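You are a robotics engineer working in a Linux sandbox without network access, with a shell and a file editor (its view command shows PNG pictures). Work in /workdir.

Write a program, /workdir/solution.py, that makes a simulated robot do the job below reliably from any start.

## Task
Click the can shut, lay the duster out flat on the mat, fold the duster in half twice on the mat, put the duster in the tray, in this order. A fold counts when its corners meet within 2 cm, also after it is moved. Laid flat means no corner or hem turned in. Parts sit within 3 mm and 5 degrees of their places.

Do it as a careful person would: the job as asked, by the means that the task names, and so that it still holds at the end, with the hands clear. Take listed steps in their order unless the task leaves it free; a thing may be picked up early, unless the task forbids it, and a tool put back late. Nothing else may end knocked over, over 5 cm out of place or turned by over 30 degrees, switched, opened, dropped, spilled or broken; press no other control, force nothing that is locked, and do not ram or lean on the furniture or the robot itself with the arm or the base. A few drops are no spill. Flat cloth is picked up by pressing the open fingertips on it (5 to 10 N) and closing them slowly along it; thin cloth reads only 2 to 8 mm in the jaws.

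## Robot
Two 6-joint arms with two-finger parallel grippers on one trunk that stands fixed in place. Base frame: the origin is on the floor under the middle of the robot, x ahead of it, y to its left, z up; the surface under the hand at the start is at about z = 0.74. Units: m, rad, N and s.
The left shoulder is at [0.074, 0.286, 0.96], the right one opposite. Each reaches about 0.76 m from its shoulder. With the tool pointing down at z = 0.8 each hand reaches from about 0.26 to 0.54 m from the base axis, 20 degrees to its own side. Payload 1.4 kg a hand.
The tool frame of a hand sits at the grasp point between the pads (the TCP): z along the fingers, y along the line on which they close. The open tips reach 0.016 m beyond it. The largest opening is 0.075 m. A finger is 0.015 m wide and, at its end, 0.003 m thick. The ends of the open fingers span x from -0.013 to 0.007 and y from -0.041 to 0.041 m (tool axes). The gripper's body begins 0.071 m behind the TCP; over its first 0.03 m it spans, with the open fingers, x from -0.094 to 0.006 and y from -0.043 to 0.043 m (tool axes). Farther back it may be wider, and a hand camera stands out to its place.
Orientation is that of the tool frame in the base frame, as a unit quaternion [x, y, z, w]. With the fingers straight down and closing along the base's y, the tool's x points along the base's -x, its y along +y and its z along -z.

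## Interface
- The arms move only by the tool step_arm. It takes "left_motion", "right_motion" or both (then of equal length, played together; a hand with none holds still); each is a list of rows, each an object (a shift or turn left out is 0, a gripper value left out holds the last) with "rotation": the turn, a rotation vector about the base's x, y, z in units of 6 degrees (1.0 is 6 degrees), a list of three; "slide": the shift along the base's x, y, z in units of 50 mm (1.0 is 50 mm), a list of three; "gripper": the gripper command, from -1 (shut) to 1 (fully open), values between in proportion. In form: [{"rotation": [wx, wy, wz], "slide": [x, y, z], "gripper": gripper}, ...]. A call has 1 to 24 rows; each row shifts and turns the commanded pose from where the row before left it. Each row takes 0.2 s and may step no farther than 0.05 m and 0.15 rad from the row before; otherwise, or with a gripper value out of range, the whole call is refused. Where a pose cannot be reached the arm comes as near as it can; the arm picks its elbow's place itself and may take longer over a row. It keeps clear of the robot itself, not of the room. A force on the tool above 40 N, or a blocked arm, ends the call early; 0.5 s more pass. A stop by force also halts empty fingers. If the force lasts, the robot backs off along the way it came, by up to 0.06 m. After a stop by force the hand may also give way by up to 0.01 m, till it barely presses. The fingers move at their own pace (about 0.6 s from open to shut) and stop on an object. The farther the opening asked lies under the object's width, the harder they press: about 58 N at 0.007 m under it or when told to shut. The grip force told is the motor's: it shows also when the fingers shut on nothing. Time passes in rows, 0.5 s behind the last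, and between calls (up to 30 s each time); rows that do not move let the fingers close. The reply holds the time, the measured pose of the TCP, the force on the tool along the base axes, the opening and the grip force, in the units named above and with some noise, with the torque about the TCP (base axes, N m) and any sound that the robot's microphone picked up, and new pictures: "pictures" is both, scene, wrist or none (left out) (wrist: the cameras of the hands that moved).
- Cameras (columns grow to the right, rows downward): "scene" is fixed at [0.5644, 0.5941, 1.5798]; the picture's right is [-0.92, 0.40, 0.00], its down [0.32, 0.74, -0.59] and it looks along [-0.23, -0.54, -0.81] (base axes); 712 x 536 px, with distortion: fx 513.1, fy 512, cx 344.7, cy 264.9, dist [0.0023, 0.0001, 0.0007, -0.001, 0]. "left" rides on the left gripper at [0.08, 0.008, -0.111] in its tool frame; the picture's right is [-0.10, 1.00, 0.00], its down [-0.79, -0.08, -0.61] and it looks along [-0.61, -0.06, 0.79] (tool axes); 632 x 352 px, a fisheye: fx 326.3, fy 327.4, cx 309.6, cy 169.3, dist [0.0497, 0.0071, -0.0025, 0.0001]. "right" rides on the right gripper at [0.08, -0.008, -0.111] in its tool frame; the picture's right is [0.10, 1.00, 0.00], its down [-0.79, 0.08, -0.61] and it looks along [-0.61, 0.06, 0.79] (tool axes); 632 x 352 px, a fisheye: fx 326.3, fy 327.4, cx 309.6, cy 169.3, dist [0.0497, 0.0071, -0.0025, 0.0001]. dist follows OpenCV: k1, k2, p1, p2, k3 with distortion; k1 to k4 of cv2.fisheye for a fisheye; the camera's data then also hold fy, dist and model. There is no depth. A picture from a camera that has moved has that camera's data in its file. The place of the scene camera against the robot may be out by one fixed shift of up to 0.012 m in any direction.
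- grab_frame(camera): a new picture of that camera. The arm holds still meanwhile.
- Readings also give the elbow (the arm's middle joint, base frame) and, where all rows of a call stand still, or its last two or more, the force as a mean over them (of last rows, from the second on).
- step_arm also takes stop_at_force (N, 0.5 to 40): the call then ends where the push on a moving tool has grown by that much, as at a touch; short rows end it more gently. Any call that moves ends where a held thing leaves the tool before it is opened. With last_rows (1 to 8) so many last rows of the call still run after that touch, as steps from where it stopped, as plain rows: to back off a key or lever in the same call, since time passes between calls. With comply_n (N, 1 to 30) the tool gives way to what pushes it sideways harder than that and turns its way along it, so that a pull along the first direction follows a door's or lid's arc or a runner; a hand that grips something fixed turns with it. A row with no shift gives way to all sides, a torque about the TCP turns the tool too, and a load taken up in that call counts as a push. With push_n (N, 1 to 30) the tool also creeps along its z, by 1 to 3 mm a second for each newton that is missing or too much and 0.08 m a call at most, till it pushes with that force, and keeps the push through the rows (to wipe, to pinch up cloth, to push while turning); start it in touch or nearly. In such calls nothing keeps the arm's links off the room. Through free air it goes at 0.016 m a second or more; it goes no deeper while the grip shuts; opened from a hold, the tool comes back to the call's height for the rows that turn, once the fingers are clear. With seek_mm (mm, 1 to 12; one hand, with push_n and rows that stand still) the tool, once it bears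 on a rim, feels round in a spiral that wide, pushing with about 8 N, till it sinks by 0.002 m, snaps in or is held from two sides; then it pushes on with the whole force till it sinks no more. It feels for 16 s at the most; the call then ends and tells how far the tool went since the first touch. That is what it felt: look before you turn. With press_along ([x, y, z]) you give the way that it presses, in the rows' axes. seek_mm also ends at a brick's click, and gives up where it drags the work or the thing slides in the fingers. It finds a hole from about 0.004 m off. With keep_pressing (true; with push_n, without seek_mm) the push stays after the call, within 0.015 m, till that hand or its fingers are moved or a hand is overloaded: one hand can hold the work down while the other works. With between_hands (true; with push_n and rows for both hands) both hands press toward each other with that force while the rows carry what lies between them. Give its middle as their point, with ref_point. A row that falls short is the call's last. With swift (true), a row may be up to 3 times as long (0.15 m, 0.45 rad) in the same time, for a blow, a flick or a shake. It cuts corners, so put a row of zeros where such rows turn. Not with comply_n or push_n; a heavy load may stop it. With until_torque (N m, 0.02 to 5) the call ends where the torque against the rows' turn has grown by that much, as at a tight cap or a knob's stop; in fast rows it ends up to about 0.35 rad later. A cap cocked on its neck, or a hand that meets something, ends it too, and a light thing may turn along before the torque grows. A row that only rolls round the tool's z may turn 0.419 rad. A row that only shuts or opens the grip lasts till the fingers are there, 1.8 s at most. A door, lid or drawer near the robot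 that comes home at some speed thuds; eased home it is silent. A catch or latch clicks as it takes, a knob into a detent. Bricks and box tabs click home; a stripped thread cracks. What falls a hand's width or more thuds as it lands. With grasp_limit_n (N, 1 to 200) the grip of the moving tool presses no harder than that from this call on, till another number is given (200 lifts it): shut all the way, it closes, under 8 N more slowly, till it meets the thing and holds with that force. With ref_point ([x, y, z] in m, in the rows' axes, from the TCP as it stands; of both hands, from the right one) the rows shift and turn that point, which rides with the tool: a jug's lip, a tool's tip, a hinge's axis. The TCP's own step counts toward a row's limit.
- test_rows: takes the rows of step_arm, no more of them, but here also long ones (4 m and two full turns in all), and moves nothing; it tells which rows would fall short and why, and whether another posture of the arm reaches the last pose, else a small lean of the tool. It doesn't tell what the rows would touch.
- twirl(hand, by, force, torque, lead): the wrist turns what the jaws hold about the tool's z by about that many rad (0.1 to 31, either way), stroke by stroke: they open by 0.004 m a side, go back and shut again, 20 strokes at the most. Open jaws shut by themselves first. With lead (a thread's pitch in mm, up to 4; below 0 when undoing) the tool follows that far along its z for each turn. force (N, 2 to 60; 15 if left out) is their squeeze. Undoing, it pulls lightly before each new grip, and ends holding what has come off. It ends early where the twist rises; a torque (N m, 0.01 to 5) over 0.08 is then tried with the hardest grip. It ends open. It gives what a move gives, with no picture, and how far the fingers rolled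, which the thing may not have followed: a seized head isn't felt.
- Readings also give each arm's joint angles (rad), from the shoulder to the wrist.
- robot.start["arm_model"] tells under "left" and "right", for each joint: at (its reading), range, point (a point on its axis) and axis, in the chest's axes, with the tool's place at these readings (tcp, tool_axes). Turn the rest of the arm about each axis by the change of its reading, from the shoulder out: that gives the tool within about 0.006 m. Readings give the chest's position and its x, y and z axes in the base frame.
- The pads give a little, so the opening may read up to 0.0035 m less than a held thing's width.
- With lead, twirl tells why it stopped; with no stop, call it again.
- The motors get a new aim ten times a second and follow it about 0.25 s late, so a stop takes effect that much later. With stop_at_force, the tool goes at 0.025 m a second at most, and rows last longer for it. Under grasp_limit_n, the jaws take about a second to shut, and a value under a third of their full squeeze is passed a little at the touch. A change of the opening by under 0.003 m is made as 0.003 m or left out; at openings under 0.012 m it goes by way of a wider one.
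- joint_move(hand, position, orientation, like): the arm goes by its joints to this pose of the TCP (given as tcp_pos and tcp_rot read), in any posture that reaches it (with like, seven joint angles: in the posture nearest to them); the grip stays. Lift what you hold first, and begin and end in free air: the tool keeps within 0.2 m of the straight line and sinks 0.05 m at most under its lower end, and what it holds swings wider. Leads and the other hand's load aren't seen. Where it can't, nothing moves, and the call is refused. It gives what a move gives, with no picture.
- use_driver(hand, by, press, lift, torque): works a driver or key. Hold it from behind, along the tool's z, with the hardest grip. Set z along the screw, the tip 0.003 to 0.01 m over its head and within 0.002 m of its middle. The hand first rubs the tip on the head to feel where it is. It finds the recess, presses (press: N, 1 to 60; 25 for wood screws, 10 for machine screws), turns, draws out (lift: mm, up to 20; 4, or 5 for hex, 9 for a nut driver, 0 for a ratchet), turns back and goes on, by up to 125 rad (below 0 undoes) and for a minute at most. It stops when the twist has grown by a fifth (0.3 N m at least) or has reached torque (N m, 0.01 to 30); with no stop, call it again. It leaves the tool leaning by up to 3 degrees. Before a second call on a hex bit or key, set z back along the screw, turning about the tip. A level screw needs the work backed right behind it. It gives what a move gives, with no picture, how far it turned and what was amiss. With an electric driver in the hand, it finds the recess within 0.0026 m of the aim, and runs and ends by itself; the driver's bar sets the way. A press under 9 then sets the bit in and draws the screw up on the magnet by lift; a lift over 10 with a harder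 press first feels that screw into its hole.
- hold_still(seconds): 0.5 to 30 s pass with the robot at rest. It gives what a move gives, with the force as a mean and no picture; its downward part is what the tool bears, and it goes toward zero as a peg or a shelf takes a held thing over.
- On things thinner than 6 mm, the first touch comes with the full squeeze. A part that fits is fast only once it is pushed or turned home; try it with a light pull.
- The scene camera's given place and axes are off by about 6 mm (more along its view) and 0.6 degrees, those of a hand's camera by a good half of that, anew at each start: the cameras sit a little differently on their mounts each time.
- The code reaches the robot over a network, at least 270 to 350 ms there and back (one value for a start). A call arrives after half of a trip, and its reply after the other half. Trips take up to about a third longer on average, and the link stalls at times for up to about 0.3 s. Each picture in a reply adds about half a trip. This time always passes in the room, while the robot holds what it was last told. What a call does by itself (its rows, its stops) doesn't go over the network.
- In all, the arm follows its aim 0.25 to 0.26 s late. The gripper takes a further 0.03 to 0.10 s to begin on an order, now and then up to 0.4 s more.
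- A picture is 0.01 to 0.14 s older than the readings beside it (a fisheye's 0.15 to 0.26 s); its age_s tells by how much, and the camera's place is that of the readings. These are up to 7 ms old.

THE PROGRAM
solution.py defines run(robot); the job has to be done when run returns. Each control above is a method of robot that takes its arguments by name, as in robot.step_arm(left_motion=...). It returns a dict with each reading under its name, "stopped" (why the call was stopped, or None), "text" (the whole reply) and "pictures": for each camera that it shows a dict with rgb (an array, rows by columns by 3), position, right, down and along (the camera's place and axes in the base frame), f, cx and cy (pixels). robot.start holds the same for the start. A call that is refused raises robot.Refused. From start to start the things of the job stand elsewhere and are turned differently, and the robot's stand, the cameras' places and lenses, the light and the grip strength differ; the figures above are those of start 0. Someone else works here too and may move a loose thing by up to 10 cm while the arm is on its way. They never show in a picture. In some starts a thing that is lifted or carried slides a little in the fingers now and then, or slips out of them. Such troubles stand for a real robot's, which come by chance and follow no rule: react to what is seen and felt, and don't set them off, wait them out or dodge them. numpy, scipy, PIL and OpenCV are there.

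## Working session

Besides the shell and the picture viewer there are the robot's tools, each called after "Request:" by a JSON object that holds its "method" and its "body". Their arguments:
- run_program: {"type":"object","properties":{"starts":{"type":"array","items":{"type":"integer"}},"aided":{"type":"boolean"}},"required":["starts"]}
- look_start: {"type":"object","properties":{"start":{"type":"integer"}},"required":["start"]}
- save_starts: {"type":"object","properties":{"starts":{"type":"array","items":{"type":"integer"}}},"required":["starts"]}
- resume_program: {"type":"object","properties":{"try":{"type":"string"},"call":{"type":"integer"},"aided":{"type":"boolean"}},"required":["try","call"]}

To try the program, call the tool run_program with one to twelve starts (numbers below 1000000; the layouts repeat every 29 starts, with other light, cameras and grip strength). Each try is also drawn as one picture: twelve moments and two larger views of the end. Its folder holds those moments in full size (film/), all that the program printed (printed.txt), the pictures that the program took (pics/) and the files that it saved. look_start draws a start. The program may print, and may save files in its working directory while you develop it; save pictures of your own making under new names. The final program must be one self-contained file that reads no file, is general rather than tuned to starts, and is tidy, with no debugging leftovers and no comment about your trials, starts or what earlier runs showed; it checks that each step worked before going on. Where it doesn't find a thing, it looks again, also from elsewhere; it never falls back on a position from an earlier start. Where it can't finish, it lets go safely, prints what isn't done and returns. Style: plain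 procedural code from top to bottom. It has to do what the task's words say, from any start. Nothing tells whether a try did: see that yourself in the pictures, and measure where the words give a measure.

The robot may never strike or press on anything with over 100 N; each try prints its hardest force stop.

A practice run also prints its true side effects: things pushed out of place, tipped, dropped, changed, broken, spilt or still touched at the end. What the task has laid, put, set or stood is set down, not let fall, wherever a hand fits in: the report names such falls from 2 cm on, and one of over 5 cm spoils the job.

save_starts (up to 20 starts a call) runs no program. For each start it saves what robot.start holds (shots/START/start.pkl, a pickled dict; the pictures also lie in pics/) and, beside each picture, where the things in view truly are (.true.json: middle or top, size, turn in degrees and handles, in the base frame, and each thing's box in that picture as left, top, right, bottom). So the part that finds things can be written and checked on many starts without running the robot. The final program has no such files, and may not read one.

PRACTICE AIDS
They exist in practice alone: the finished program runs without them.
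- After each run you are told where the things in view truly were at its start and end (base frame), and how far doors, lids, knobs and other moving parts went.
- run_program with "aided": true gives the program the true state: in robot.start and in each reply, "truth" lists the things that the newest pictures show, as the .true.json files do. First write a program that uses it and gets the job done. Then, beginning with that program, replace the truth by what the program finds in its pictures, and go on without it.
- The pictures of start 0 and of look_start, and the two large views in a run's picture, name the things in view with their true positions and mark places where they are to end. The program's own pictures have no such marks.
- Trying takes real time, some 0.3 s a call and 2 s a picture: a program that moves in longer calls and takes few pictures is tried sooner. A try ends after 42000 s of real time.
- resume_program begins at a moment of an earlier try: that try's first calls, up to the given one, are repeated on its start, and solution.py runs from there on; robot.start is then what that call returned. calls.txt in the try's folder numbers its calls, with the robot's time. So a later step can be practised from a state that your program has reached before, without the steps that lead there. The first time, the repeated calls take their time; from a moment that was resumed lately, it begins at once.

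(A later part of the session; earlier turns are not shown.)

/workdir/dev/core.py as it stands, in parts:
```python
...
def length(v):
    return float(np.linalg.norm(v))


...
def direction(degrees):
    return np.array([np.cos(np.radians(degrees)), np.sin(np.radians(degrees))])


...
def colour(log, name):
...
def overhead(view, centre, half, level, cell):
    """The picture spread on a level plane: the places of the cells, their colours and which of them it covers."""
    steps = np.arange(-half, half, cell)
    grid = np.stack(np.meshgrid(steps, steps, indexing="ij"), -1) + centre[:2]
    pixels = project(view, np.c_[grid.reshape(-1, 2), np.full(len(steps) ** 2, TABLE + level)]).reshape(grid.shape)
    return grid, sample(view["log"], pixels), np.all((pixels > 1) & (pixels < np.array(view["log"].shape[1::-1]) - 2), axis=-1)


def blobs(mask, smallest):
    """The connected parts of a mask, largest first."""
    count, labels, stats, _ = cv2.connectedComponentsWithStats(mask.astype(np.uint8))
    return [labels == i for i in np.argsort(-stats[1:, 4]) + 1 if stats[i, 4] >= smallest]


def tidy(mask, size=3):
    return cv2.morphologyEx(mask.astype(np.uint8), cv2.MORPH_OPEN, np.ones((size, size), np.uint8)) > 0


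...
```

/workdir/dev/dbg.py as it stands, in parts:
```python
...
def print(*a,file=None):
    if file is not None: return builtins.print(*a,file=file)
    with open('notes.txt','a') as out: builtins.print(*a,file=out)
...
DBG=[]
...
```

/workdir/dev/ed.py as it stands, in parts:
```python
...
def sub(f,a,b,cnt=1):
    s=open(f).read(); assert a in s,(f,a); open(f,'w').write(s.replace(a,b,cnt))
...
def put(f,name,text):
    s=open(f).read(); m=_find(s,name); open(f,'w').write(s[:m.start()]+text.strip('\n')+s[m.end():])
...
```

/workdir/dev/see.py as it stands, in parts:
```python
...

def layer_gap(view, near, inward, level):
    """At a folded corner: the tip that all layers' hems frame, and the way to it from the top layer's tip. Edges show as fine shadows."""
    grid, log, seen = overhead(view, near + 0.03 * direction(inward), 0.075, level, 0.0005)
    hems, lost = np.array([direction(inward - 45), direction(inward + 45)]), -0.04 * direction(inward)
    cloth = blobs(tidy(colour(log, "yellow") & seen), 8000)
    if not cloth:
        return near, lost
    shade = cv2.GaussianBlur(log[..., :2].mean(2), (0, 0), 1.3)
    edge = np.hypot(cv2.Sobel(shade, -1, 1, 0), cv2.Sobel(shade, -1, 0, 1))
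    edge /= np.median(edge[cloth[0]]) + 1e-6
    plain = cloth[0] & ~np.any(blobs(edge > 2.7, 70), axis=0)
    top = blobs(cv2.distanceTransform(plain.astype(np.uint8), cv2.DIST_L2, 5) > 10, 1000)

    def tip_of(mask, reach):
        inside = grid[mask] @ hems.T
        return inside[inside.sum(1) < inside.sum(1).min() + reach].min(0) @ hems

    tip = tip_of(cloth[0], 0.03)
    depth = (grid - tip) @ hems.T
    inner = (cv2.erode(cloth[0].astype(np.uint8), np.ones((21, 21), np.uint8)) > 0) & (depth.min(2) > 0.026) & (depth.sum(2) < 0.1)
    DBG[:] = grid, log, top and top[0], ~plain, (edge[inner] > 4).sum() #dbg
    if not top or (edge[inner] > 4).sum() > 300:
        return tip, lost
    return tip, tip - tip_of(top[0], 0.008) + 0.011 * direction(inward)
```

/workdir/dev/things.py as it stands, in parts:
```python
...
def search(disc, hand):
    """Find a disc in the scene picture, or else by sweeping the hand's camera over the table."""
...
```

```bash
cd /workdir/dev && sed -n 355,395p core.py; cat can.py; cat ed.py rel.py fl.py f1.py n.sh
```

```text
def camera_pose(view, e=None):
    """The camera's true place and axes."""
    if e is None:
        e = view["basis"] @ S["error"][view["name"]]
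    E = rot(e[:3])
    return view["pivot"] + e[3:] + E @ (view["position"] - view["pivot"]), E @ view["axes"]


def project(view, points):
    place, axes = camera_pose(view)
    return pixels_of(view, (np.asarray(points, float).reshape(-1, 3) - place) @ axes)


def on_plane(view, pixels, level=0.0):
    """Where pixels lie on a level plane at this height over the table."""
    place, axes = camera_pose(view)
    d = rays(view, pixels) @ axes.T
    return place[:2] + d[:, :2] * ((TABLE + level - place[2]) / np.minimum(d[:, 2], -0.02))[:, None]


def sample(image, pixels):
    q = np.asarray(pixels, np.float32)
    flat = q.reshape(len(q), -1, 2)
    return cv2.remap(image, flat, None, cv2.INTER_LINEAR, borderMode=cv2.BORDER_REPLICATE).reshape(q.shape[:-1] + image.shape[2:])


def make_view(name, reply, picture):
    """A picture with what is needed to place it, in white-balanced log colours."""
    view = dict(picture, name=name, position=np.array(picture["position"], float))
    u, _, vt = np.linalg.svd(np.array([picture["right"], picture["down"], picture["along"]], float).T)
    view["axes"] = u @ vt
    if name == "scene":
        view["pivot"], view["basis"] = view["position"], np.diag([0.01] * 3 + [0.01] * 3)
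    else:
        view["pivot"], view["tool"] = read_pose(name, reply)
        view["basis"], view["opening"] = error_basis(name, view["pivot"], view["tool"]), reply[name + "_opening"]
    x = cv2.GaussianBlur(picture["rgb"].astype(np.float32), (0, 0), 0.8) + 4
    top = x.max(2)
    pale = (x.min(2) > 0.75 * top) & (top > np.percentile(top, 60)) & (top < 250)
    if name not in S["white"] and pale.sum() > 2000:


# ---------------------------------------------------------------- the can

def stance(hand, places, width, posts, leans=(0, -5, 5, -10, 10, -15, 15, 20)):
    """The turn at each of these places, and one lean for all, that is easy to reach and clear of the posts."""
    def best_turn(p, lean):
        outward = heading(p - shoulder(hand))
        return min((abs(off) / 90 + 30 * max(0, 0.2 - margin(hand, p, tool(outward + off, lean)))
                    + 150 * max(0, 0.025 - clearance(hand_points(p, tool(outward + off, lean), width), posts)), outward + off)
                   for off in range(-90, 91, 15))

    options = {lean: [best_turn(p, lean) for p in places] for lean in leans}
    lean = min(leans, key=lambda lean: abs(lean) / 20 + sum(cost for cost, _ in options[lean]))
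    return [tool(yaw, lean) for _, yaw in options[lean]], lean


def take_lid(hand, lid, level, can):
    """Grip the lid, which lies at this height; gives the hand's lean, or None."""
    places, posts = [above(lid, level + 0.002), above(can, 0.032)], np.zeros((0, 3))
    for distance, reach in ((0.12, 0.13), (0.04, 0.025)):
        (R, _), lean = stance(hand, places, OPEN, posts)
        travel({hand: (places[0] - distance * R[:, 2], R)}, 0.1, {hand: OPEN}, pictures="wrist")
        view = hand_view(hand)
        lid, score = find_disc(view, LID, lid, reach, level + LID["height"])
        if score < 0.35:
            return None
        places[0] = above(lid, level + 0.002)
        if level == 0:
            posts = clutter(view, lid, 0.12)
    spot = places[0] + 0.004 * R[:, 0] * [1, 1, 0]
    if lower(hand, spot, R):
        S["lid_level"] = height(hand) - level
        grip([hand], [0], grasp_limit_n=24)
    return lean if 0.05 < opening(hand) < 0.064 else None


def seat_lid(hand, can, lean):
    """Carry the lid to the can and feel it down over the rim; gives the can's place, or None."""
    aside, level, width = 0.075, 0.085, 6
    for _ in range(6):
        (R,), _ = stance(hand, [above(can, 0.032)], 0.06, np.zeros((0, 3)), [lean])
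        side = R[:, 1] * np.sign(R[:, 1] @ (S["lid_from"][0] - above(can, 0.04)))
        travel({hand: (above(can, 0.04) + aside * side - (level - 0.04) * R[:, 2] - 0.015 * R[:, 0], R)}, 0.085, pictures="wrist")
        view, tip = hand_view(hand), pose(hand)[0][:2]
        lid, rim = find_disc(view, LID, tip, 0.02, height(hand) + LID["height"] - S["lid_level"])
        if rim < 0.3 or opening(hand) < 0.05:
            return None
        seen, rim = find_disc(view, CAN, can, 0.13)
        print("can", seen, rim, lid - tip) #dbg
        ready = rim > 0.35 and length(seen - can) < 0.025 and aside > 0
        can, aside, level = (seen, 0.075, 0.085) if rim > 0.35 else (can, 0.0, 0.18)
        if ready:
            spot = tip + find_disc(view, CAN, can, 0.01)[0] - lid
            travel({hand: (above(spot, 0.056), R)}, 0.085)
            settle({hand: (above(spot, 0.047), R)}, 0.0015, 4)
            grip([hand], [0] * 8, push_n=8, seek_mm=width, press_along=[0, 0, -1])
            show("seek", [hand]) #dbg
            if height(hand) - S["lid_level"] < 0.035 or width > 8:
                return can
            width += 2
    return None


def put_lid_down(hand):
    """Set a lid that is still in the hand back on the table, and open the hand."""
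    if 0.045 < opening(hand) < 0.07:
        travel({hand: (S["lid_from"][0] + 0.02 * UP, S["lid_from"][1])}, 0.085)
        shift([hand], -0.025 * UP, 0.005, stop_at_force=5)
    grip([hand], [OPEN] * 2, grasp_limit_n=200)


def clicked():
    return "snap" in S["heard"] or "click" in S["heard"]


def press_lid(hand, can):
    """Press on the lid with the fingertips; gives where it lies and the height of its top, or None."""
    R = aim(hand)[1]
    move({hand: (above(can, 0.04) - 0.045 * R[:, 2], R)}, 0.02, rest=2, pictures="wrist")
    lid, score = find_disc(hand_view(hand), LID, can, 0.025, 0.045)
    if score < 0.35:
        return None
    for off in (0.004, -0.006):
        if clicked():
            break
        spot = lid + off * R[:2, 0]
        move({hand: (above(spot, 0.065), R)}, 0.02, {hand: 0.02}, rest=2)
        settle({hand: (above(spot, 0.056), R)})
        press([hand], 0.02, 7, push_n=12, press_along=[0, 0, -1])
        for force in (21, 30):
            if not (clicked() or S["reply"]["stopped"]):
                grip([hand], [0.02] * 8, push_n=force, press_along=[0, 0, -1])
        S["lid_top"] = height(hand)
        show("press", [hand]) #dbg
        move({hand: (above(aim(hand)[0], 0.09), R)}, 0.012, rest=1)
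        travel({hand: aim(hand)}, 0.05)
    return lid


def close_can():
    hand, lid, level = "right", None, 0.0
    for _ in range(9):
        if level == 0:
            park()
            can, lid = search(CAN, hand), search(LID, hand)
            if can is None or lid is None:
                continue
        lean = take_lid(hand, lid, level, can)
        S["lid_from"], S["heard"], level = pose(hand), "", 0.0
        can = None if lean is None else seat_lid(hand, can, lean)
        if can is None:
            put_lid_down(hand)
            continue
        grip([hand], [OPEN] * 2, grasp_limit_n=200)
        lid = press_lid(hand, can)
        if clicked():
            S["can"] = can
            return True
        if lid is not None:
            level = S["lid_top"] - LID["height"]
    return False


def slide_can():
    """Slide the shut can a little to the right if it stands too close to the mat for the duster."""
    hand = "right"
    for _ in range(3):
        goal = np.array([S["can"][0], S["mat"][1] - S["mat"][4] - 0.048])
        if S["can"][1] < goal[1] + 0.01:
            break
        if take_lid(hand, S["can"], 0.031, goal) is not None:
            place = above(goal, height(hand)), pose(hand)[1]
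            shift([hand], place[0] - pose(hand)[0], 0.008)
            settle({hand: place}, 0.004, 1)
            S["can"] = pose(hand)[0][:2]
        grip([hand], [OPEN] * 2, grasp_limit_n=200)
        shift([hand], 0.05 * UP, 0.02)
import re
def sub(f,a,b,cnt=1):
    s=open(f).read(); assert a in s,(f,a); open(f,'w').write(s.replace(a,b,cnt))
def _find(s,name):
    m=re.search(r'^def %s\(.*?(?=\n\n\n(?:def |# ---)|\n*\Z)'%name,s,re.S|re.M); assert m,name; return m
def put(f,name,text):
    s=open(f).read(); m=_find(s,name); open(f,'w').write(s[:m.start()]+text.strip('\n')+s[m.end():])
def cut(f,name):
    s=open(f).read(); m=_find(s,name); open(f,'w').write(s[:m.start()-3]+s[m.end():]); return m.group(0)
def after(f,name,text):
    s=open(f).read(); m=_find(s,name); open(f,'w').write(s[:m.end()]+'\n\n\n'+text.strip('\n')+s[m.end():])
import sys,glob,re,numpy as np
# rel.py RUN [starts]: corner offsets per stage, compact; order LR UR UL LL
for r in ['/workdir/runs/%s_start%s'%(sys.argv[1],s) for s in sys.argv[2:]] or sorted(glob.glob('/workdir/runs/%s_*'%sys.argv[1]),key=lambda r:int(r.split('start')[1])):
    out=[]
    for l in open(r+'/notes.txt'):
        m=re.match(r'#(\d+) (\w+) ([\d.]+) (\[\[.*\]\])',l); l=l.rstrip()
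        if m and m.group(2) not in ('truly','lifted','coming','released'):
            c=np.array(eval(m.group(4))); f=lambda v:'%d,%d,%d'%tuple(v); t=m.group(2)
            if t=='oncer': out.append('R '+f(c[1]-c[0]))
            elif t=='oncel': out.append('L '+f(c[2]-c[3]))
            else:
                d=c[:,None]-c[None]; out.append('%s %d/%d'%(t[:5],np.linalg.norm(d[...,:2],axis=2).max(),np.linalg.norm(d,axis=2).max())+(' ('+' '.join(f(v) for v in c[1:]-c[0])+')' if t not in ('scooped','raised','rim','down','home') else ''))
        elif l.startswith(' gap'): out[-1]+=re.sub(r' \(.*\)| e0$','',l).replace('gap ','g')
        elif l.startswith(' scoop'): out.append('o'+l.split()[-1])
        elif l.startswith(' half'): out.append('h%s/%s'%(l.split()[4],l.split()[-1]))
        elif l.startswith(' behind') and float(l.split()[1])>0.3: out.append('BEHIND')
        elif l.startswith('== flat'): out.append('\n  '+l[3:].replace('True ',''))
        elif re.match('strip|square',l): out.append(l[:2]+str([round(float(x)*1000) for x in re.search(r'\[(.*?)\]',l).group(1).split()]).replace(' ',''))
        elif re.match(r'Not|The |{',l): out.append(l[:90] if l[0]=='{' else l[:15])
    print('---',r.split('start')[1],'|'.join(out))
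import sys,glob,re
# fl.py RUN [starts]: course of laying flat
for r in ['/workdir/runs/%s_start%s'%(sys.argv[1],s) for s in sys.argv[2:]] or sorted(glob.glob('/workdir/runs/%s_*'%sys.argv[1]),key=lambda r:int(r.split('start')[1])):
    out=[]
    for l in open(r+'/notes.txt'):
        m=re.match(r'#(\d+) truly t=(\d+) ([\d.]+)',l)
        if m: out.append('#%s@%s %s%s'%(m.group(1),m.group(2),m.group(3)[1:],'/'+seen[1:4] if float(m.group(3))>0.8 else ''))
        elif l.startswith('flat?'): seen=l.split()[1]
        elif l.startswith(' side'): out.append(l.split()[1])
        elif ' hang ' in l: out.append('h%d'%min(map(int,re.findall(r'\d+',l.split(' z ')[1]))))
        elif l.startswith(' regrip'): out.append('rg')
        elif l.startswith(' crept'): out.append('c')
        elif ' wedge ' in l: out.append('w')
        elif l.startswith(' pinch') and l.split()[-1] in ('0.0','0.1'): out.append('x')
        elif l.startswith('== flat'): out.append('FLAT' if 'True' in l else 'NO')
        elif l.startswith('== can'): out.append('can'+l.split('t=')[1].strip())
    print('---',r.split('start')[1],' '.join(out))
import sys,glob,re,numpy as np
np.set_printoptions(linewidth=200)
A=[]
for run in sys.argv[1:]:
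  for r in sorted(glob.glob('/workdir/runs/%s_*'%run),key=lambda r:int(r.split('start')[1])):
    tips={};pin={}
    for l in open(r+'/notes.txt'):
        if l.startswith(' pinch') and 'take_corner' in l: w=l.split(); pin[w[1]]=(w[4],w[-1])
        if l.startswith(' lower'):
            c=re.findall(r'array\(\[\s*([-\d.]+)\s*,\s*([-\d.]+)\s*\]\)',l)
            if c: s=1 if 'left' in l else -1; tips[l.split()[1]]=min((np.array(x,float)*1000 for x in c),key=lambda p:p[0]-s*p[1])
        if l.startswith(' placed'): bite={k:float(v)*1000 for k,v in re.findall(r"'(\w+)': np.float64\(([-\d.e]+)\)",l)}; pl=[np.array(x.split(','),float) for x in re.findall(r'array\(\[(.*?)\]\)',l)]
        m=re.match(r'#(\d+) (released|oncel|oncer) ([\d.]+) (\[\[.*\]\])',l)
        if m:
            c=np.array(eval(m.group(4)))
            if run=='100': P={'right':c[[0,1]],'left':c[[3,2]]}
            else: c=c[np.argsort(c[:,1])]; P={h:p[np.argsort(p[:,2])] for h,p in (('right',c[:2]),('left',c[2:]))}
            if m.group(2)=='released': R=P
            elif m.group(2)=='oncel':
                for k,h in enumerate(('left','right')):
                    s=np.array([1,-1 if h=='left' else 1]); f=lambda v:'%3d,%3d'%tuple(v[:2]*s)
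                    A.append(np.r_[(R[h][0,:2]-tips[h])*s,(R[h][1,:2]-tips[h])*s,(P[h][0]-R[h][0])[:2]*s,(P[h][1]-R[h][1])[:2]*s,(R[h][1]-R[h][0])[:2]*s,(P[h][1]-P[h][0])[:2]*s,R[h][1,2],P[h][1,2]])
                    if run=='100': print(r.split('start')[1].rjust(2),h[0],'bite %2.0f'%bite[h],*pin[h],'hand',f(pl[k]),'%2d'%pl[k][2],'| lower',f(R[h][0,:2]-tips[h]),'upper',f(R[h][1,:2]-tips[h]),'z%2d'%R[h][1,2],'| spread: lower',f(P[h][0]-R[h][0]),'upper',f(P[h][1]-R[h][1]),'| end',f(P[h][1]-P[h][0]),'z%2d'%P[h][1,2])
A=np.array(A); print('lower upper dlower dupper rel-released rel-end z z'); print(A.mean(0).round(1)); print(A.std(0).round(1))
#!/bin/bash
# n.sh RUN include-regex [starts]
r=$1; p=$2; shift; shift
for d in $( [ $# -gt 0 ] && for s in "$@"; do echo /workdir/runs/${r}_start$s; done || ls -dv /workdir/runs/${r}_*); do echo "--- ${d##*start}"; grep -E "$p" $d/notes.txt | sed -e 's/array//g; s/np.float64//g; s/, / /g; s/  */ /g; s/\[ /[/g; s/[()]//g' | tr '\n' '|'; echo; done
```

```bash
cd /workdir/dev && sed -i "s/run=='100'/int(run)>=100/g" f1.py && python3 f1.py 100 && ./n.sh 100 'truly [0-9]|end|coming|twicer|gap|trayl|home' 4 3 | cut -c1-1500
```

```text
 2 l bite  7 58 1.7 hand   5,  5  8 | lower -19,  4 upper   2, 11 z21 | spread: lower   4, -4 upper   1, -4 | end  18,  7 z18
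 2 r bite  5 58 3.0 hand   0,  5  8 | lower  -6, -5 upper   4, 10 z23 | spread: lower   0, -2 upper  -2, -6 | end   8, 11 z20
 3 l bite  7 58 3.1 hand   3,  4  8 | lower   2,  0 upper  17,  5 z21 | spread: lower  -5,  4 upper  -4,  1 | end  16,  2 z17
 3 r bite  3 58 2.4 hand   2,  4  8 | lower   1, -1 upper   0, 11 z11 | spread: lower  -3,  5 upper  -7,  5 | end  -5, 12 z 5
 3 l bite  5 58 2.0 hand   2,  4  8 | lower  -3, -3 upper   5,  6 z 8 | spread: lower  -1,  3 upper  -5,  3 | end   4,  9 z 7
 3 r bite  4 58 2.6 hand   3,  5  9 | lower   4, -3 upper   1,  2 z 9 | spread: lower  -9,  2 upper   0, -1 | end   6,  2 z 8
 4 l bite  4 58 2.2 hand   3,  4  6 | lower   2,  0 upper   2, 11 z 4 | spread: lower  -1,  3 upper  -4,  5 | end  -3, 13 z 6
 4 r bite  5 58 1.6 hand   1,  5 11 | lower   1, -1 upper   9,  4 z 3 | spread: lower  -1,  3 upper  -3,  0 | end   6,  2 z 5
 6 l bite  5 58 2.4 hand  -1,  3  8 | lower   1,  0 upper  -8, 20 z14 | spread: lower  -5,  4 upper  -6,  4 | end -10, 20 z17
 6 r bite  6 58 2.1 hand   3,  6  9 | lower  -4,  1 upper   0, -3 z 7 | spread: lower   5, -5 upper   6, -6 | end   5, -5 z 1
 6 l bite  3 58 2.1 hand  -1,  3  7 | lower  -3,  0 upper   7,  4 z 8 | spread: lower  -3,  7 upper -16,  9 | end  -3,  6 z10
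 6 r bite  5 58 2.4 hand   0,  4  8 | lower   0, -2 upper   1,  0 z 4 | spread: lower   0,  2 upper  -4,  7 | end  -3,  7 z14
 7 l bite  2 58 2.3 hand  -1,  6  6 | lower  -1,  0 upper   7,  8 z 8 | spread: lower  -3,  4 upper  -4,  2 | end   7,  6 z 4
 7 r bite  5 58 1.8 hand   2,  9  8 | lower  -4,  1 upper   7,  9 z 3 | spread: lower  -7,  6 upper  -4,  3 | end  14,  5 z 3
 8 l bite  5 58 2.4 hand  -1,  7  7 | lower   1,  1 upper -19, 19 z 9 | spread: lower   2,  0 upper   4, -1 | end -18, 17 z 9
 8 r bite 10 58 2.0 hand   4, 11 10 | lower  -4, -5 upper   7,-16 z 3 | spread: lower   1,  2 upper   1,  0 | end  11,-13 z 2
 8 l bite  4 58 2.2 hand   0,  0  7 | lower  -1, -1 upper  -2,  3 z 7 | spread: lower   1,  2 upper   3,  3 | end   1,  5 z 6
 8 r bite  7 58 2.2 hand   0,  3  8 | lower  -7, -8 upper   3, -2 z 7 | spread: lower   4, -3 upper   8, -8 | end  14,  1 z 9
10 l bite  2 58 2.2 hand   0,  3  9 | lower   0,  1 upper   0, 11 z14 | spread: lower  -5,  5 upper  -2,  2 | end   3,  7 z 9
10 r bite  4 58 2.6 hand   2,  3  8 | lower  -2, -2 upper   1,  4 z 3 | spread: lower   1,  0 upper   3,  0 | end   5,  6 z 3
12 l bite  3 58 1.4 hand   1,  2  9 | lower   0, -2 upper   2,  8 z 7 | spread: lower  -2,  3 upper  -6,  4 | end  -2, 11 z 3
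12 r bite  4 58 2.3 hand   3,  3  8 | lower  -2, -2 upper   4,  2 z 3 | spread: lower  -2,  5 upper   0,  1 | end   8,  0 z 4
12 l bite 10 58 2.3 hand  -1,  0  7 | lower  -2,  2 upper  -3, 14 z10 | spread: lower   4, -1 upper   9,-10 | end   4,  3 z10
12 r bite  3 58 2.0 hand   2,  1  7 | lower  -4, -2 upper   6,  2 z11 | spread: lower  -1,  3 upper  -4,  3 | end   7,  4 z 7
13 l bite  3 58 1.4 hand   1,  7  8 | lower   1, -1 upper  16, 18 z 2 | spread: lower  -5,  8 upper  -9, -3 | end  11,  8 z 4
13 r bite  3 58 2.2 hand   3,  8  8 | lower  -2, -3 upper -10,  7 z13 | spread: lower   0,  2 upper  -5,  5 | end -13, 13 z15
13 l bite  4 58 2.2 hand   0,  3  8 | lower -10,  4 upper   6, 16 z 4 | spread: lower  -5,  7 upper  -2,  1 | end  19,  6 z 4
13 r bite  4 58 2.5 hand   1,  3  8 | lower  27,  8 upper  -5,  5 z 7 | spread: lower  -2,  1 upper  -2,  0 | end -32, -4 z 8
15 l bite  8 58 2.0 hand   2,  3  9 | lower  -1,  0 upper   5, 12 z 2 | spread: lower   0,  3 upper -11,  7 | end  -5, 16 z 1
15 r bite  2 58 2.7 hand   4,  6 10 | lower  -5, -1 upper   5, 14 z29 | spread: lower  -2,  2 upper   4, -2 | end  16, 11 z22
lower upper dlower dupper rel-released rel-end z z
[-1.3 -0.7  2.3  7.2 -1.3  2.4 -2.   0.8  3.7  7.8  3.   6.3  9.2  8.4]
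[ 6.8  2.9  6.9  7.3  3.3  3.1  5.4  4.4 10.6  6.6 11.   6.7  6.7  5.8]
--- 4
 gap 13 1,-13 e0| gap 10 10,3 e0|#9 truly 0.51 [[319 -42 1] [325 -40 5] [321 234 6] [325 247 1]]| end [[0.32 0.246] [0.472 0.248]]| end [[0.465 -0.049] [0.316 -0.041]]|#15 coming 0.24 [[320 -39 1] [326 -37 5] [324 2 39] [347 29 8]]|#16 truly 0.26 [[319 -22 1] [325 -22 3] [317 -22 9] [321 -25 17]]|#17 twicer 0.26 [[319 -22 1] [325 -22 3] [317 -22 9] [321 -25 17]]| gap 4 4,1 e0|#18 truly 0.26 [[319 -22 1] [325 -22 3] [317 -22 9] [321 -25 17]]|#23 truly 0.24 [[429 355 5] [435 354 7] [431 354 13] [431 356 20]]|#24 trayl 0.24 [[429 355 5] [435 354 7] [431 354 13] [431 356 20]]| gap 6 4,4 e0|#25 home 0.24 [[448 312 5] [454 312 8] [450 312 14] [449 314 20]]|
--- 3
 gap 40 27,-29 e331| gap 10 0,10 e0| gap 7 1,-7 e0| gap 12 10,6 e0|#23 truly 0.51 [[328 -148 1] [334 -146 8] [318 130 7] [314 139 5]]| end [[0.313 0.135] [0.456 0.148]]| end [[0.464 -0.149] [0.323 -0.146]]|#29 coming 0.24 [[329 -145 1] [336 -147 12] [332 -108 42] [360 -106 47]]|#30 truly 0.24 [[328 -129 1] [336 -131 2] [337 -140 6] [338 -143 14]]|#31 twicer 0.24 [[328 -129 1] [336 -131 2] [337 -140 6] [338 -143 14]]| gap 11 11,-0 e0|#32 truly 0.24 [[328 -129 1] [336 -131 2] [337 -140 6] [338 -143 14]]|#37 truly 0.26 [[342 268 5] [348 268 7] [355 254 8] [357 247 15]]|#38 trayl 0.26 [[342 267 5] [348 267 7] [355 253 8] [357 246 15]]| gap 14 14,1 e0|#39 home 0.27 [[333 204 5] [340 205 7] [348 191 9] [351 185 15]]|
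```

```bash
cd /workdir/dev && ls ../runs | sed 's/_.*//' | uniq -c | tail -14 | tr '\n' ' '; cat > f2.py <<'E'
import sys,glob,re,numpy as np
np.set_printoptions(linewidth=200)
for run in sys.argv[1:]:
  for r in sorted(glob.glob('/workdir/runs/%s_*'%run),key=lambda r:int(r.split('start')[1])):
    last=None
    for l in open(r+'/notes.txt'):
        if re.match('strip|square',l): last=l[:2]; sides=[round(float(x)*1000) for x in re.search(r'\[(.*?)\]',l).group(1).split()]
        m=re.match(r'#(\d+) (truly) ([\d.]+) (\[\[.*\]\])',l)
        if m and last:
            c=np.array(eval(m.group(4)))
            if last=='st': st=sides; first=True
            elif first and 0.2<float(m.group(3))<0.32:
                first=False
                if int(run)<100: c=c[np.argsort(c[:,2])]
                print(run,r.split('start')[1].rjust(2),st,sides,'top-bottom',(c[2:].mean(0)-c[:2].mean(0)).round(),(c[1:]-c[0]).tolist())
E
python3 f2.py 091 100
```

```text
      1 087       1 088       1 089       1 090      12 091       1 092       1 093       1 094       1 095       1 096       1 097       1 098       1 099      12 100 091  1 [289, 145, 302, 135] [148, 149, 150, 153] top-bottom [-2.  4.  9.] [[7, -1, 7], [0, 3, 12], [3, 4, 13]]
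091  9 [295, 144, 305, 147] [170, 132, 139, 155] top-bottom [-0. 23.  2.] [[11, -23, 2], [6, 9, 2], [4, 14, 5]]
091 14 [283, 144, 297, 140] [144, 144, 146, 160] top-bottom [-1. -1.  6.] [[3, 5, 2], [0, 0, 4], [1, 3, 9]]
091 16 [292, 143, 307, 142] [152, 154, 151, 162] top-bottom [2. 3. 8.] [[0, 0, 2], [5, 1, 2], [0, 5, 15]]
091 17 [280, 147, 307, 144] [152, 144, 146, 159] top-bottom [36. 18.  4.] [[-8, -5, 2], [55, 45, 4], [8, -14, 6]]
091 18 [284, 145, 305, 149] [149, 148, 144, 155] top-bottom [20. -4. 23.] [[-4, 8, 0], [0, -7, 15], [35, 7, 31]]
091 20 [286, 145, 291, 142] [152, 149, 150, 150] top-bottom [2. 4. 8.] [[4, 6, 10], [7, 4, 13], [0, 11, 14]]
091 23 [288, 146, 301, 146] [148, 151, 132, 156] top-bottom [ 0. -3. 13.] [[7, 4, 3], [4, -5, 10], [4, 3, 19]]
100  3 [280, 146, 298, 146] [145, 144, 134, 155] top-bottom [  6. -12.   8.] [[8, -2, 1], [9, -11, 5], [10, -14, 13]]
100  4 [288, 147, 307, 141] [149, 148, 151, 148] top-bottom [-3. -2. 11.] [[6, 0, 2], [-2, 0, 8], [2, -3, 16]]
100  6 [289, 144, 314, 146] [151, 156, 148, 156] top-bottom [30. 32.  3.] [[6, -7, 1], [-5, -2, 0], [70, 58, 7]]
100  6 [285, 139, 307, 142] [159, 145, 154, 155] top-bottom [ 4. -6.  2.] [[-3, 3, 3], [2, -8, 2], [2, -2, 4]]
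100  7 [279, 139, 314, 147] [154, 135, 172, 155] top-bottom [-4. -0.  6.] [[14, 3, 2], [6, 0, 7], [-1, 2, 6]]
100  8 [290, 138, 313, 126] [139, 154, 143, 148] top-bottom [-8. 16. 10.] [[10, -13, 0], [-13, 7, 2], [7, 11, 18]]
100  8 [299, 141, 291, 142] [144, 138, 158, 152] top-bottom [-2. -8.  6.] [[15, -3, 3], [6, -11, 8], [5, -7, 8]]
100 10 [289, 146, 302, 146] [148, 149, 151, 154] top-bottom [ 0. -9.  6.] [[5, 5, 1], [4, -8, 6], [1, -5, 7]]
100 12 [286, 145, 300, 142] [149, 129, 149, 154] top-bottom [ -1. -10.   8.] [[8, -1, 2], [5, -13, 8], [1, -7, 9]]
100 13 [286, 140, 307, 144] [144, 134, 178, 154] top-bottom [ 6. -3.  9.] [[-9, 6, 10], [6, -2, 16], [-4, 2, 12]]
100 15 [294, 146, 300, 134] [151, 153, 149, 159] top-bottom [-4.  7. 10.] [[12, 1, 13], [1, 8, 16], [4, 7, 16]]
```

```bash
cd /workdir/dev && cat ed2.py; ls ../runs/*/p*.pkl | sed 's/.*runs.//; s/_start.*p[0-9]*_/ /' | sort | uniq -c | tr '\n' ';'; python3 fl.py 100
```

```text
import sys
exec(open('pk.py').read().split("if __name__")[0]); DBG=[]
F=[f for run in sys.argv[1].split(',') for f in files(run,sys.argv[2],sys.argv[4:])]; cols=int(sys.argv[3]); W=1260//cols
ims=[];errs=[]
for f in F:
    v,c,tip,inward=load(f); lev=0.012 if 'tray' in f else 0.007 if 'twice' in f else 0.003
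    near=c[np.linalg.norm(c[:,:2]-tip,axis=1)<0.12]; P=on_plane(v,project(v,near),lev)
    t,gap=layer_gap(v,tip,inward,lev)
    true=np.linalg.norm(near[:,None,:2]-near[None,:,:2],axis=2).max()*1000 if len(near) else 99; got=length(gap)*1000; errs.append((round(true),round(got)))
    grid,log,top,lines,_=DBG; im=np.clip(np.exp(log)[...,::-1],0,255).astype(np.uint8); im[lines]=im[lines]*0.75
    if len(top): im[top]=im[top]*0.85+35
    Q=lambda p:tuple(int(x) for x in ((p-grid[0,0])/0.0005)[::-1]); im=im.copy()
    for p in P: cv2.circle(im,Q(p),3,(0,0,255),-1)
    for p in (t,t-gap): cv2.circle(im,Q(p),6,(255,0,0),2)
    im=cv2.resize(im[::-1,::-1][20:-20,20:-20],(W,W),interpolation=cv2.INTER_AREA).copy(); cv2.putText(im,'%s:%s %.0f/%.0f'%(f.split('start')[1].split('/')[0],f.split('/p')[-1][1:3],got,true),(2,11),0,.4,(255,255,255),1); ims.append(im)
print(*['%d:%d'%e for e in sorted(errs)])
tile(ims,cols)
      1 021_start0/probe.pkl;     18 083 once.pkl;     18 083 released.pkl;      7 083 tray.pkl;      7 083 twice.pkl;      1 084 tray.pkl;      1 084 twice.pkl;      1 085 tray.pkl;      1 086 tray.pkl;      1 087 tray.pkl;      1 088 tray.pkl;      1 089 tray.pkl;      1 090 tray.pkl;     18 091 once.pkl;      8 091 tray.pkl;      8 091 twice.pkl;      3 092 tray.pkl;      1 092 twice.pkl;     30 100 once.pkl;      7 100 tray.pkl;     11 100 twice.pkl;--- 2 can98 #1@126 .20 c h9 x x x h9 rg h22 h21 rg #6@454 .29 c h8 w #9@590 .81/.78 N #10@661 .81/.78 L #12@759 .89/.86 L #14@858 .91/.90 N #15@944 .94/.92 N FLAT
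--- 3 can78 #1@123 .25 c h9 w #4@278 .96/.93 N FLAT #8@395 .48 N #9@464 .47 c h18 h18 rg c h6 w #14@707 .98/.95 N FLAT #15@830 .54 N #16@912 .89/.85 N #17@994 .84/.78 L #19@1110 .94/.91 N FLAT
--- 4 can166 #1@194 .21 c h8 w #4@348 .88/.85 N #5@435 .98/.97 N FLAT
--- 6 can82 #1@113 .23 c h6 w #4@254 .98/.95 N FLAT #18@462 .26 c h5 w #21@640 .97/.94 N #23@667 .94/.92 L #25@788 .92/.89 N #26@880 .90/.86 L #28@989 .94/.91 N FLAT
--- 7 can84 #1@110 .26 c h7 w #4@274 .92/.89 N #5@359 .95/.91 N FLAT
--- 8 can66 #1@95 .24 c h6 w #4@243 .96/.92 N FLAT #18@448 .28 c h1 h14 rg c h7 w #23@705 .95/.90 N #24@799 .93/.89 L #26@921 .94/.91 N FLAT
--- 10 can83 #1@127 .25 c h8 w #4@289 .96/.93 N FLAT
--- 12 can53 #1@82 .25 c h6 w #4@222 .98/.93 N FLAT #16@394 .26 c h6 w #19@553 .98/.94 N FLAT #23@650 .50 N #24@712 .46 c h18 h15 rg c h7 w #29@942 .95/.91 N #30@1027 .95/.91 L NO
--- 13 can81 #1@125 .24 c h8 w #4@276 .91/.88 L #6@386 .95/.92 N FLAT #18@550 .27 c h17 h16 rg h10 w #23@839 .78 L #25@945 .96/.93 N FLAT #29@1057 .47 N NO
--- 15 can78 #1@120 .25 c h9 w #4@283 .93/.91 L #6@396 .97/.96 N FLAT
--- 19 can61 #1@90 .24 c h8 w #4@215 .76 N #5@294 .81/.77 R #7@364 .75 L #9@439 .77 R #11@509 .68 h10 w #14@633 .73 L #16@732 .94/.91 N #17@811 .93/.90 L #19@924 .94/.91 N FLAT #20@1047 .52 N NO
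--- 24 can88 #1@118 .22 c h13 h13 rg x h6 w #6@440 .93/.89 L #8@573 .94/.90 L #10@693 .94/.91 L #12@804 .88/.85 N #13@902 .94/.90 N #14@991 .97/.92 N FLAT
```

```bash
cd /workdir/dev && python3 - <<'E'
exec(open('ed.py').read())
put('see.py','layer_gap','''
def layer_gap(view, near, inward, level):
    """At a folded corner: the tip that all layers' hems frame, and how far apart the layers' own tips lie. Edges show as fine shadows."""
    grid, log, seen = overhead(view, near + 0.03 * direction(inward), 0.075, level, 0.0005)
    hems, lost = np.array([direction(inward - 45), direction(inward + 45)]), 0.04
    cloth = blobs(tidy(colour(log, "yellow") & seen), 8000)
    if not cloth:
        return near, lost
    shade = cv2.GaussianBlur(log[..., :2].mean(2), (0, 0), 1.3)
    edge = np.hypot(cv2.Sobel(shade, -1, 1, 0), cv2.Sobel(shade, -1, 0, 1))
    edge /= np.median(edge[cloth[0]]) + 1e-6
    plain = cloth[0] & ~np.any(blobs(edge > 2.7, 70), axis=0)
    top = blobs(cv2.distanceTransform(plain.astype(np.uint8), cv2.DIST_L2, 5) > 10, 1000)

    def tip_of(mask, reach):
        inside = grid[mask] @ hems.T
        return inside[inside.sum(1) < inside.sum(1).min() + reach].min(0) @ hems

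    tip = tip_of(cloth[0], 0.03)
    depth = (grid - tip) @ hems.T
    inner = (cv2.erode(cloth[0].astype(np.uint8), np.ones((21, 21), np.uint8)) > 0) & (depth.min(2) > 0.026) & (depth.sum(2) < 0.1)
    DBG[:] = grid, log, top and top[0], ~plain, (edge[inner] > 4).sum(), [] #dbg
    if not top or (edge[inner] > 4).sum() > 300:
        return tip, lost
    tips = [tip_of(top[0], 0.008) - 0.011 * direction(inward)]
    for k, short in enumerate(hems @ (tips[0] - tip)):
        if short > 0.007:
            tips.append(tip_of(cloth[0] & (depth[..., k] < short - 0.004), 0.004))
    DBG[5] = tips #dbg
    return tip, max(length(a - b) for a in tips for b in tips + [tip])
''')
sub('ed2.py',"got=length(gap)*1000; errs.append((round(true),round(got)))","got=gap*1000; errs.append((round(true),round(np.linalg.norm(near[:,None]-near[None],axis=2).max()*1000) if len(near) else 99,round(got),DBG[4]))")
sub('ed2.py',"grid,log,top,lines,_=DBG","grid,log,top,lines,_,tips=DBG")
sub('ed2.py',"for p in (t,t-gap)","for p in tips")
sub('ed2.py',"'%d:%d'%e","('%d/%d:%d e%d'%e).replace(' e0','').replace(' ','')")
E
python3 ed2.py 091,100 once 8; python3 ed2.py 083,084,085,086,087,088,089,090,091,092,100 'twice|tray' 10
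```

```text
4/5:6 5/5:6 5/5:11 5/5:40e511 5/8:8 5/11:7 6/7:10 6/9:6 6/9:12 7/7:8 7/9:11 7/9:15 7/11:10 8/8:1 8/8:5 8/8:10 8/8:10 8/8:10 8/8:14 8/10:6 8/12:10 9/9:12e2 9/10:9 9/10:13 10/10:6 10/16:8 11/11:12 11/16:6 13/14:11 14/14:12 14/14:12 14/16:9 14/16:10 15/15:16 16/16:11 16/16:15 16/16:16 16/23:40e320 17/17:17 17/18:16 18/23:15 19/26:8 19/26:18 20/22:40e395 21/27:19 25/26:1 26/26:25 32/33:8
5/11:7 5/14:2 6/10:9 6/15:6 6/16:15 7/8:5 8/14:27 8/16:4 9/20:14 10/11:8 10/13:5 11/18:40 12/12:6 12/12:8 12/13:14 13/14:4 13/14:11 13/18:14 13/18:17 14/19:16 15/16:6 15/16:8 15/16:14 15/17:16 16/18:16 16/21:20 17/18:8 17/18:13 17/22:15 17/22:20e65 17/23:19 18/18:13 18/18:20 18/18:20e60 18/20:12 19/19:8 19/19:14 19/19:21e115 19/22:18 19/22:19 19/25:23 20/20:22 20/28:19e264 22/23:13 23/23:5 25/25:4 26/28:25 28/29:1 30/31:25e289 32/32:1 33/33:28e247 38/38:11 38/38:40e544 39/41:40e511 39/50:49e123 48/48:40e303 81/81:4 84/84:40e403 96/96:40e454 98/98:40e1075
```

View /workdir/tmp/a.png

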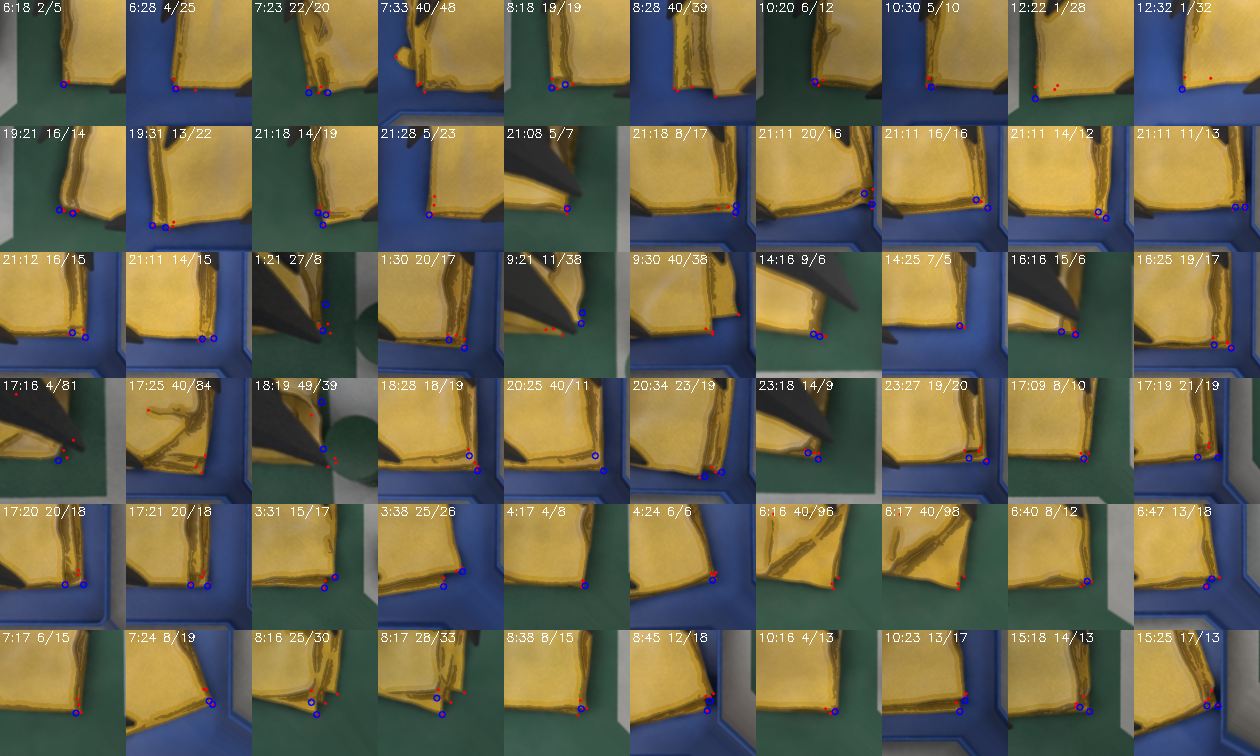

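```bash
cd /workdir/dev && cat sh.py; python3 - <<'E'
import glob,re,cv2,numpy as np
ims=[]
for run in ('091','100'):
  for r in sorted(glob.glob('/workdir/runs/%s_*'%run),key=lambda r:int(r.split('start')[1])):
    L=open(r+'/notes.txt').read().split('\n'); arm=False
    for i,l in enumerate(L):
        if l.startswith('strip'): arm=True
        if l.startswith('square') and arm and float(l.split()[1])<0.33:
            arm=False; n=int(L[i+1].split()[0][1:]); f=glob.glob(r+'/s%03d_*'%n)[0]; im=cv2.imread(f)[85:245,120:280]; im=cv2.resize(im,(180,180)); cv2.putText(im,run+'_'+r.split('start')[1],(2,11),0,.4,(255,255,255),1); ims.append(im)
while len(ims)%7: ims.append(ims[0]*0)
cv2.imwrite('/workdir/tmp/a.png',np.vstack([np.hstack(ims[i:i+7]) for i in range(0,len(ims),7)]))
E
```

```text
import sys,glob,cv2,numpy as np,os,re
# sh.py cols run regex [starts...] : the saved overhead shots
cols=int(sys.argv[1]); W=1260//cols; ims=[]
for r in ['/workdir/runs/%s_start%s'%(sys.argv[2],s) for s in sys.argv[4:]] or sorted(glob.glob('/workdir/runs/%s_*'%sys.argv[2]),key=lambda r:int(r.split('start')[1])):
    for f in sorted(glob.glob(r+'/s*.jpg')):
        b=os.path.basename(f)[1:-4]
        if re.search(sys.argv[3],b):
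            im=cv2.resize(cv2.imread(f),(W,W),interpolation=cv2.INTER_AREA); t=r.split('start')[1]+':'+b.lstrip('0')
            cv2.putText(im,t,(2,11),0,.4,(0,0,0),3); cv2.putText(im,t,(2,11),0,.4,(255,255,255),1); ims.append(im)
print(len(ims))
while len(ims)%cols: ims.append(0*ims[0])
cv2.imwrite('/workdir/tmp/a.png',np.vstack([np.hstack(ims[i:i+cols]) for i in range(0,len(ims),cols)]))
```

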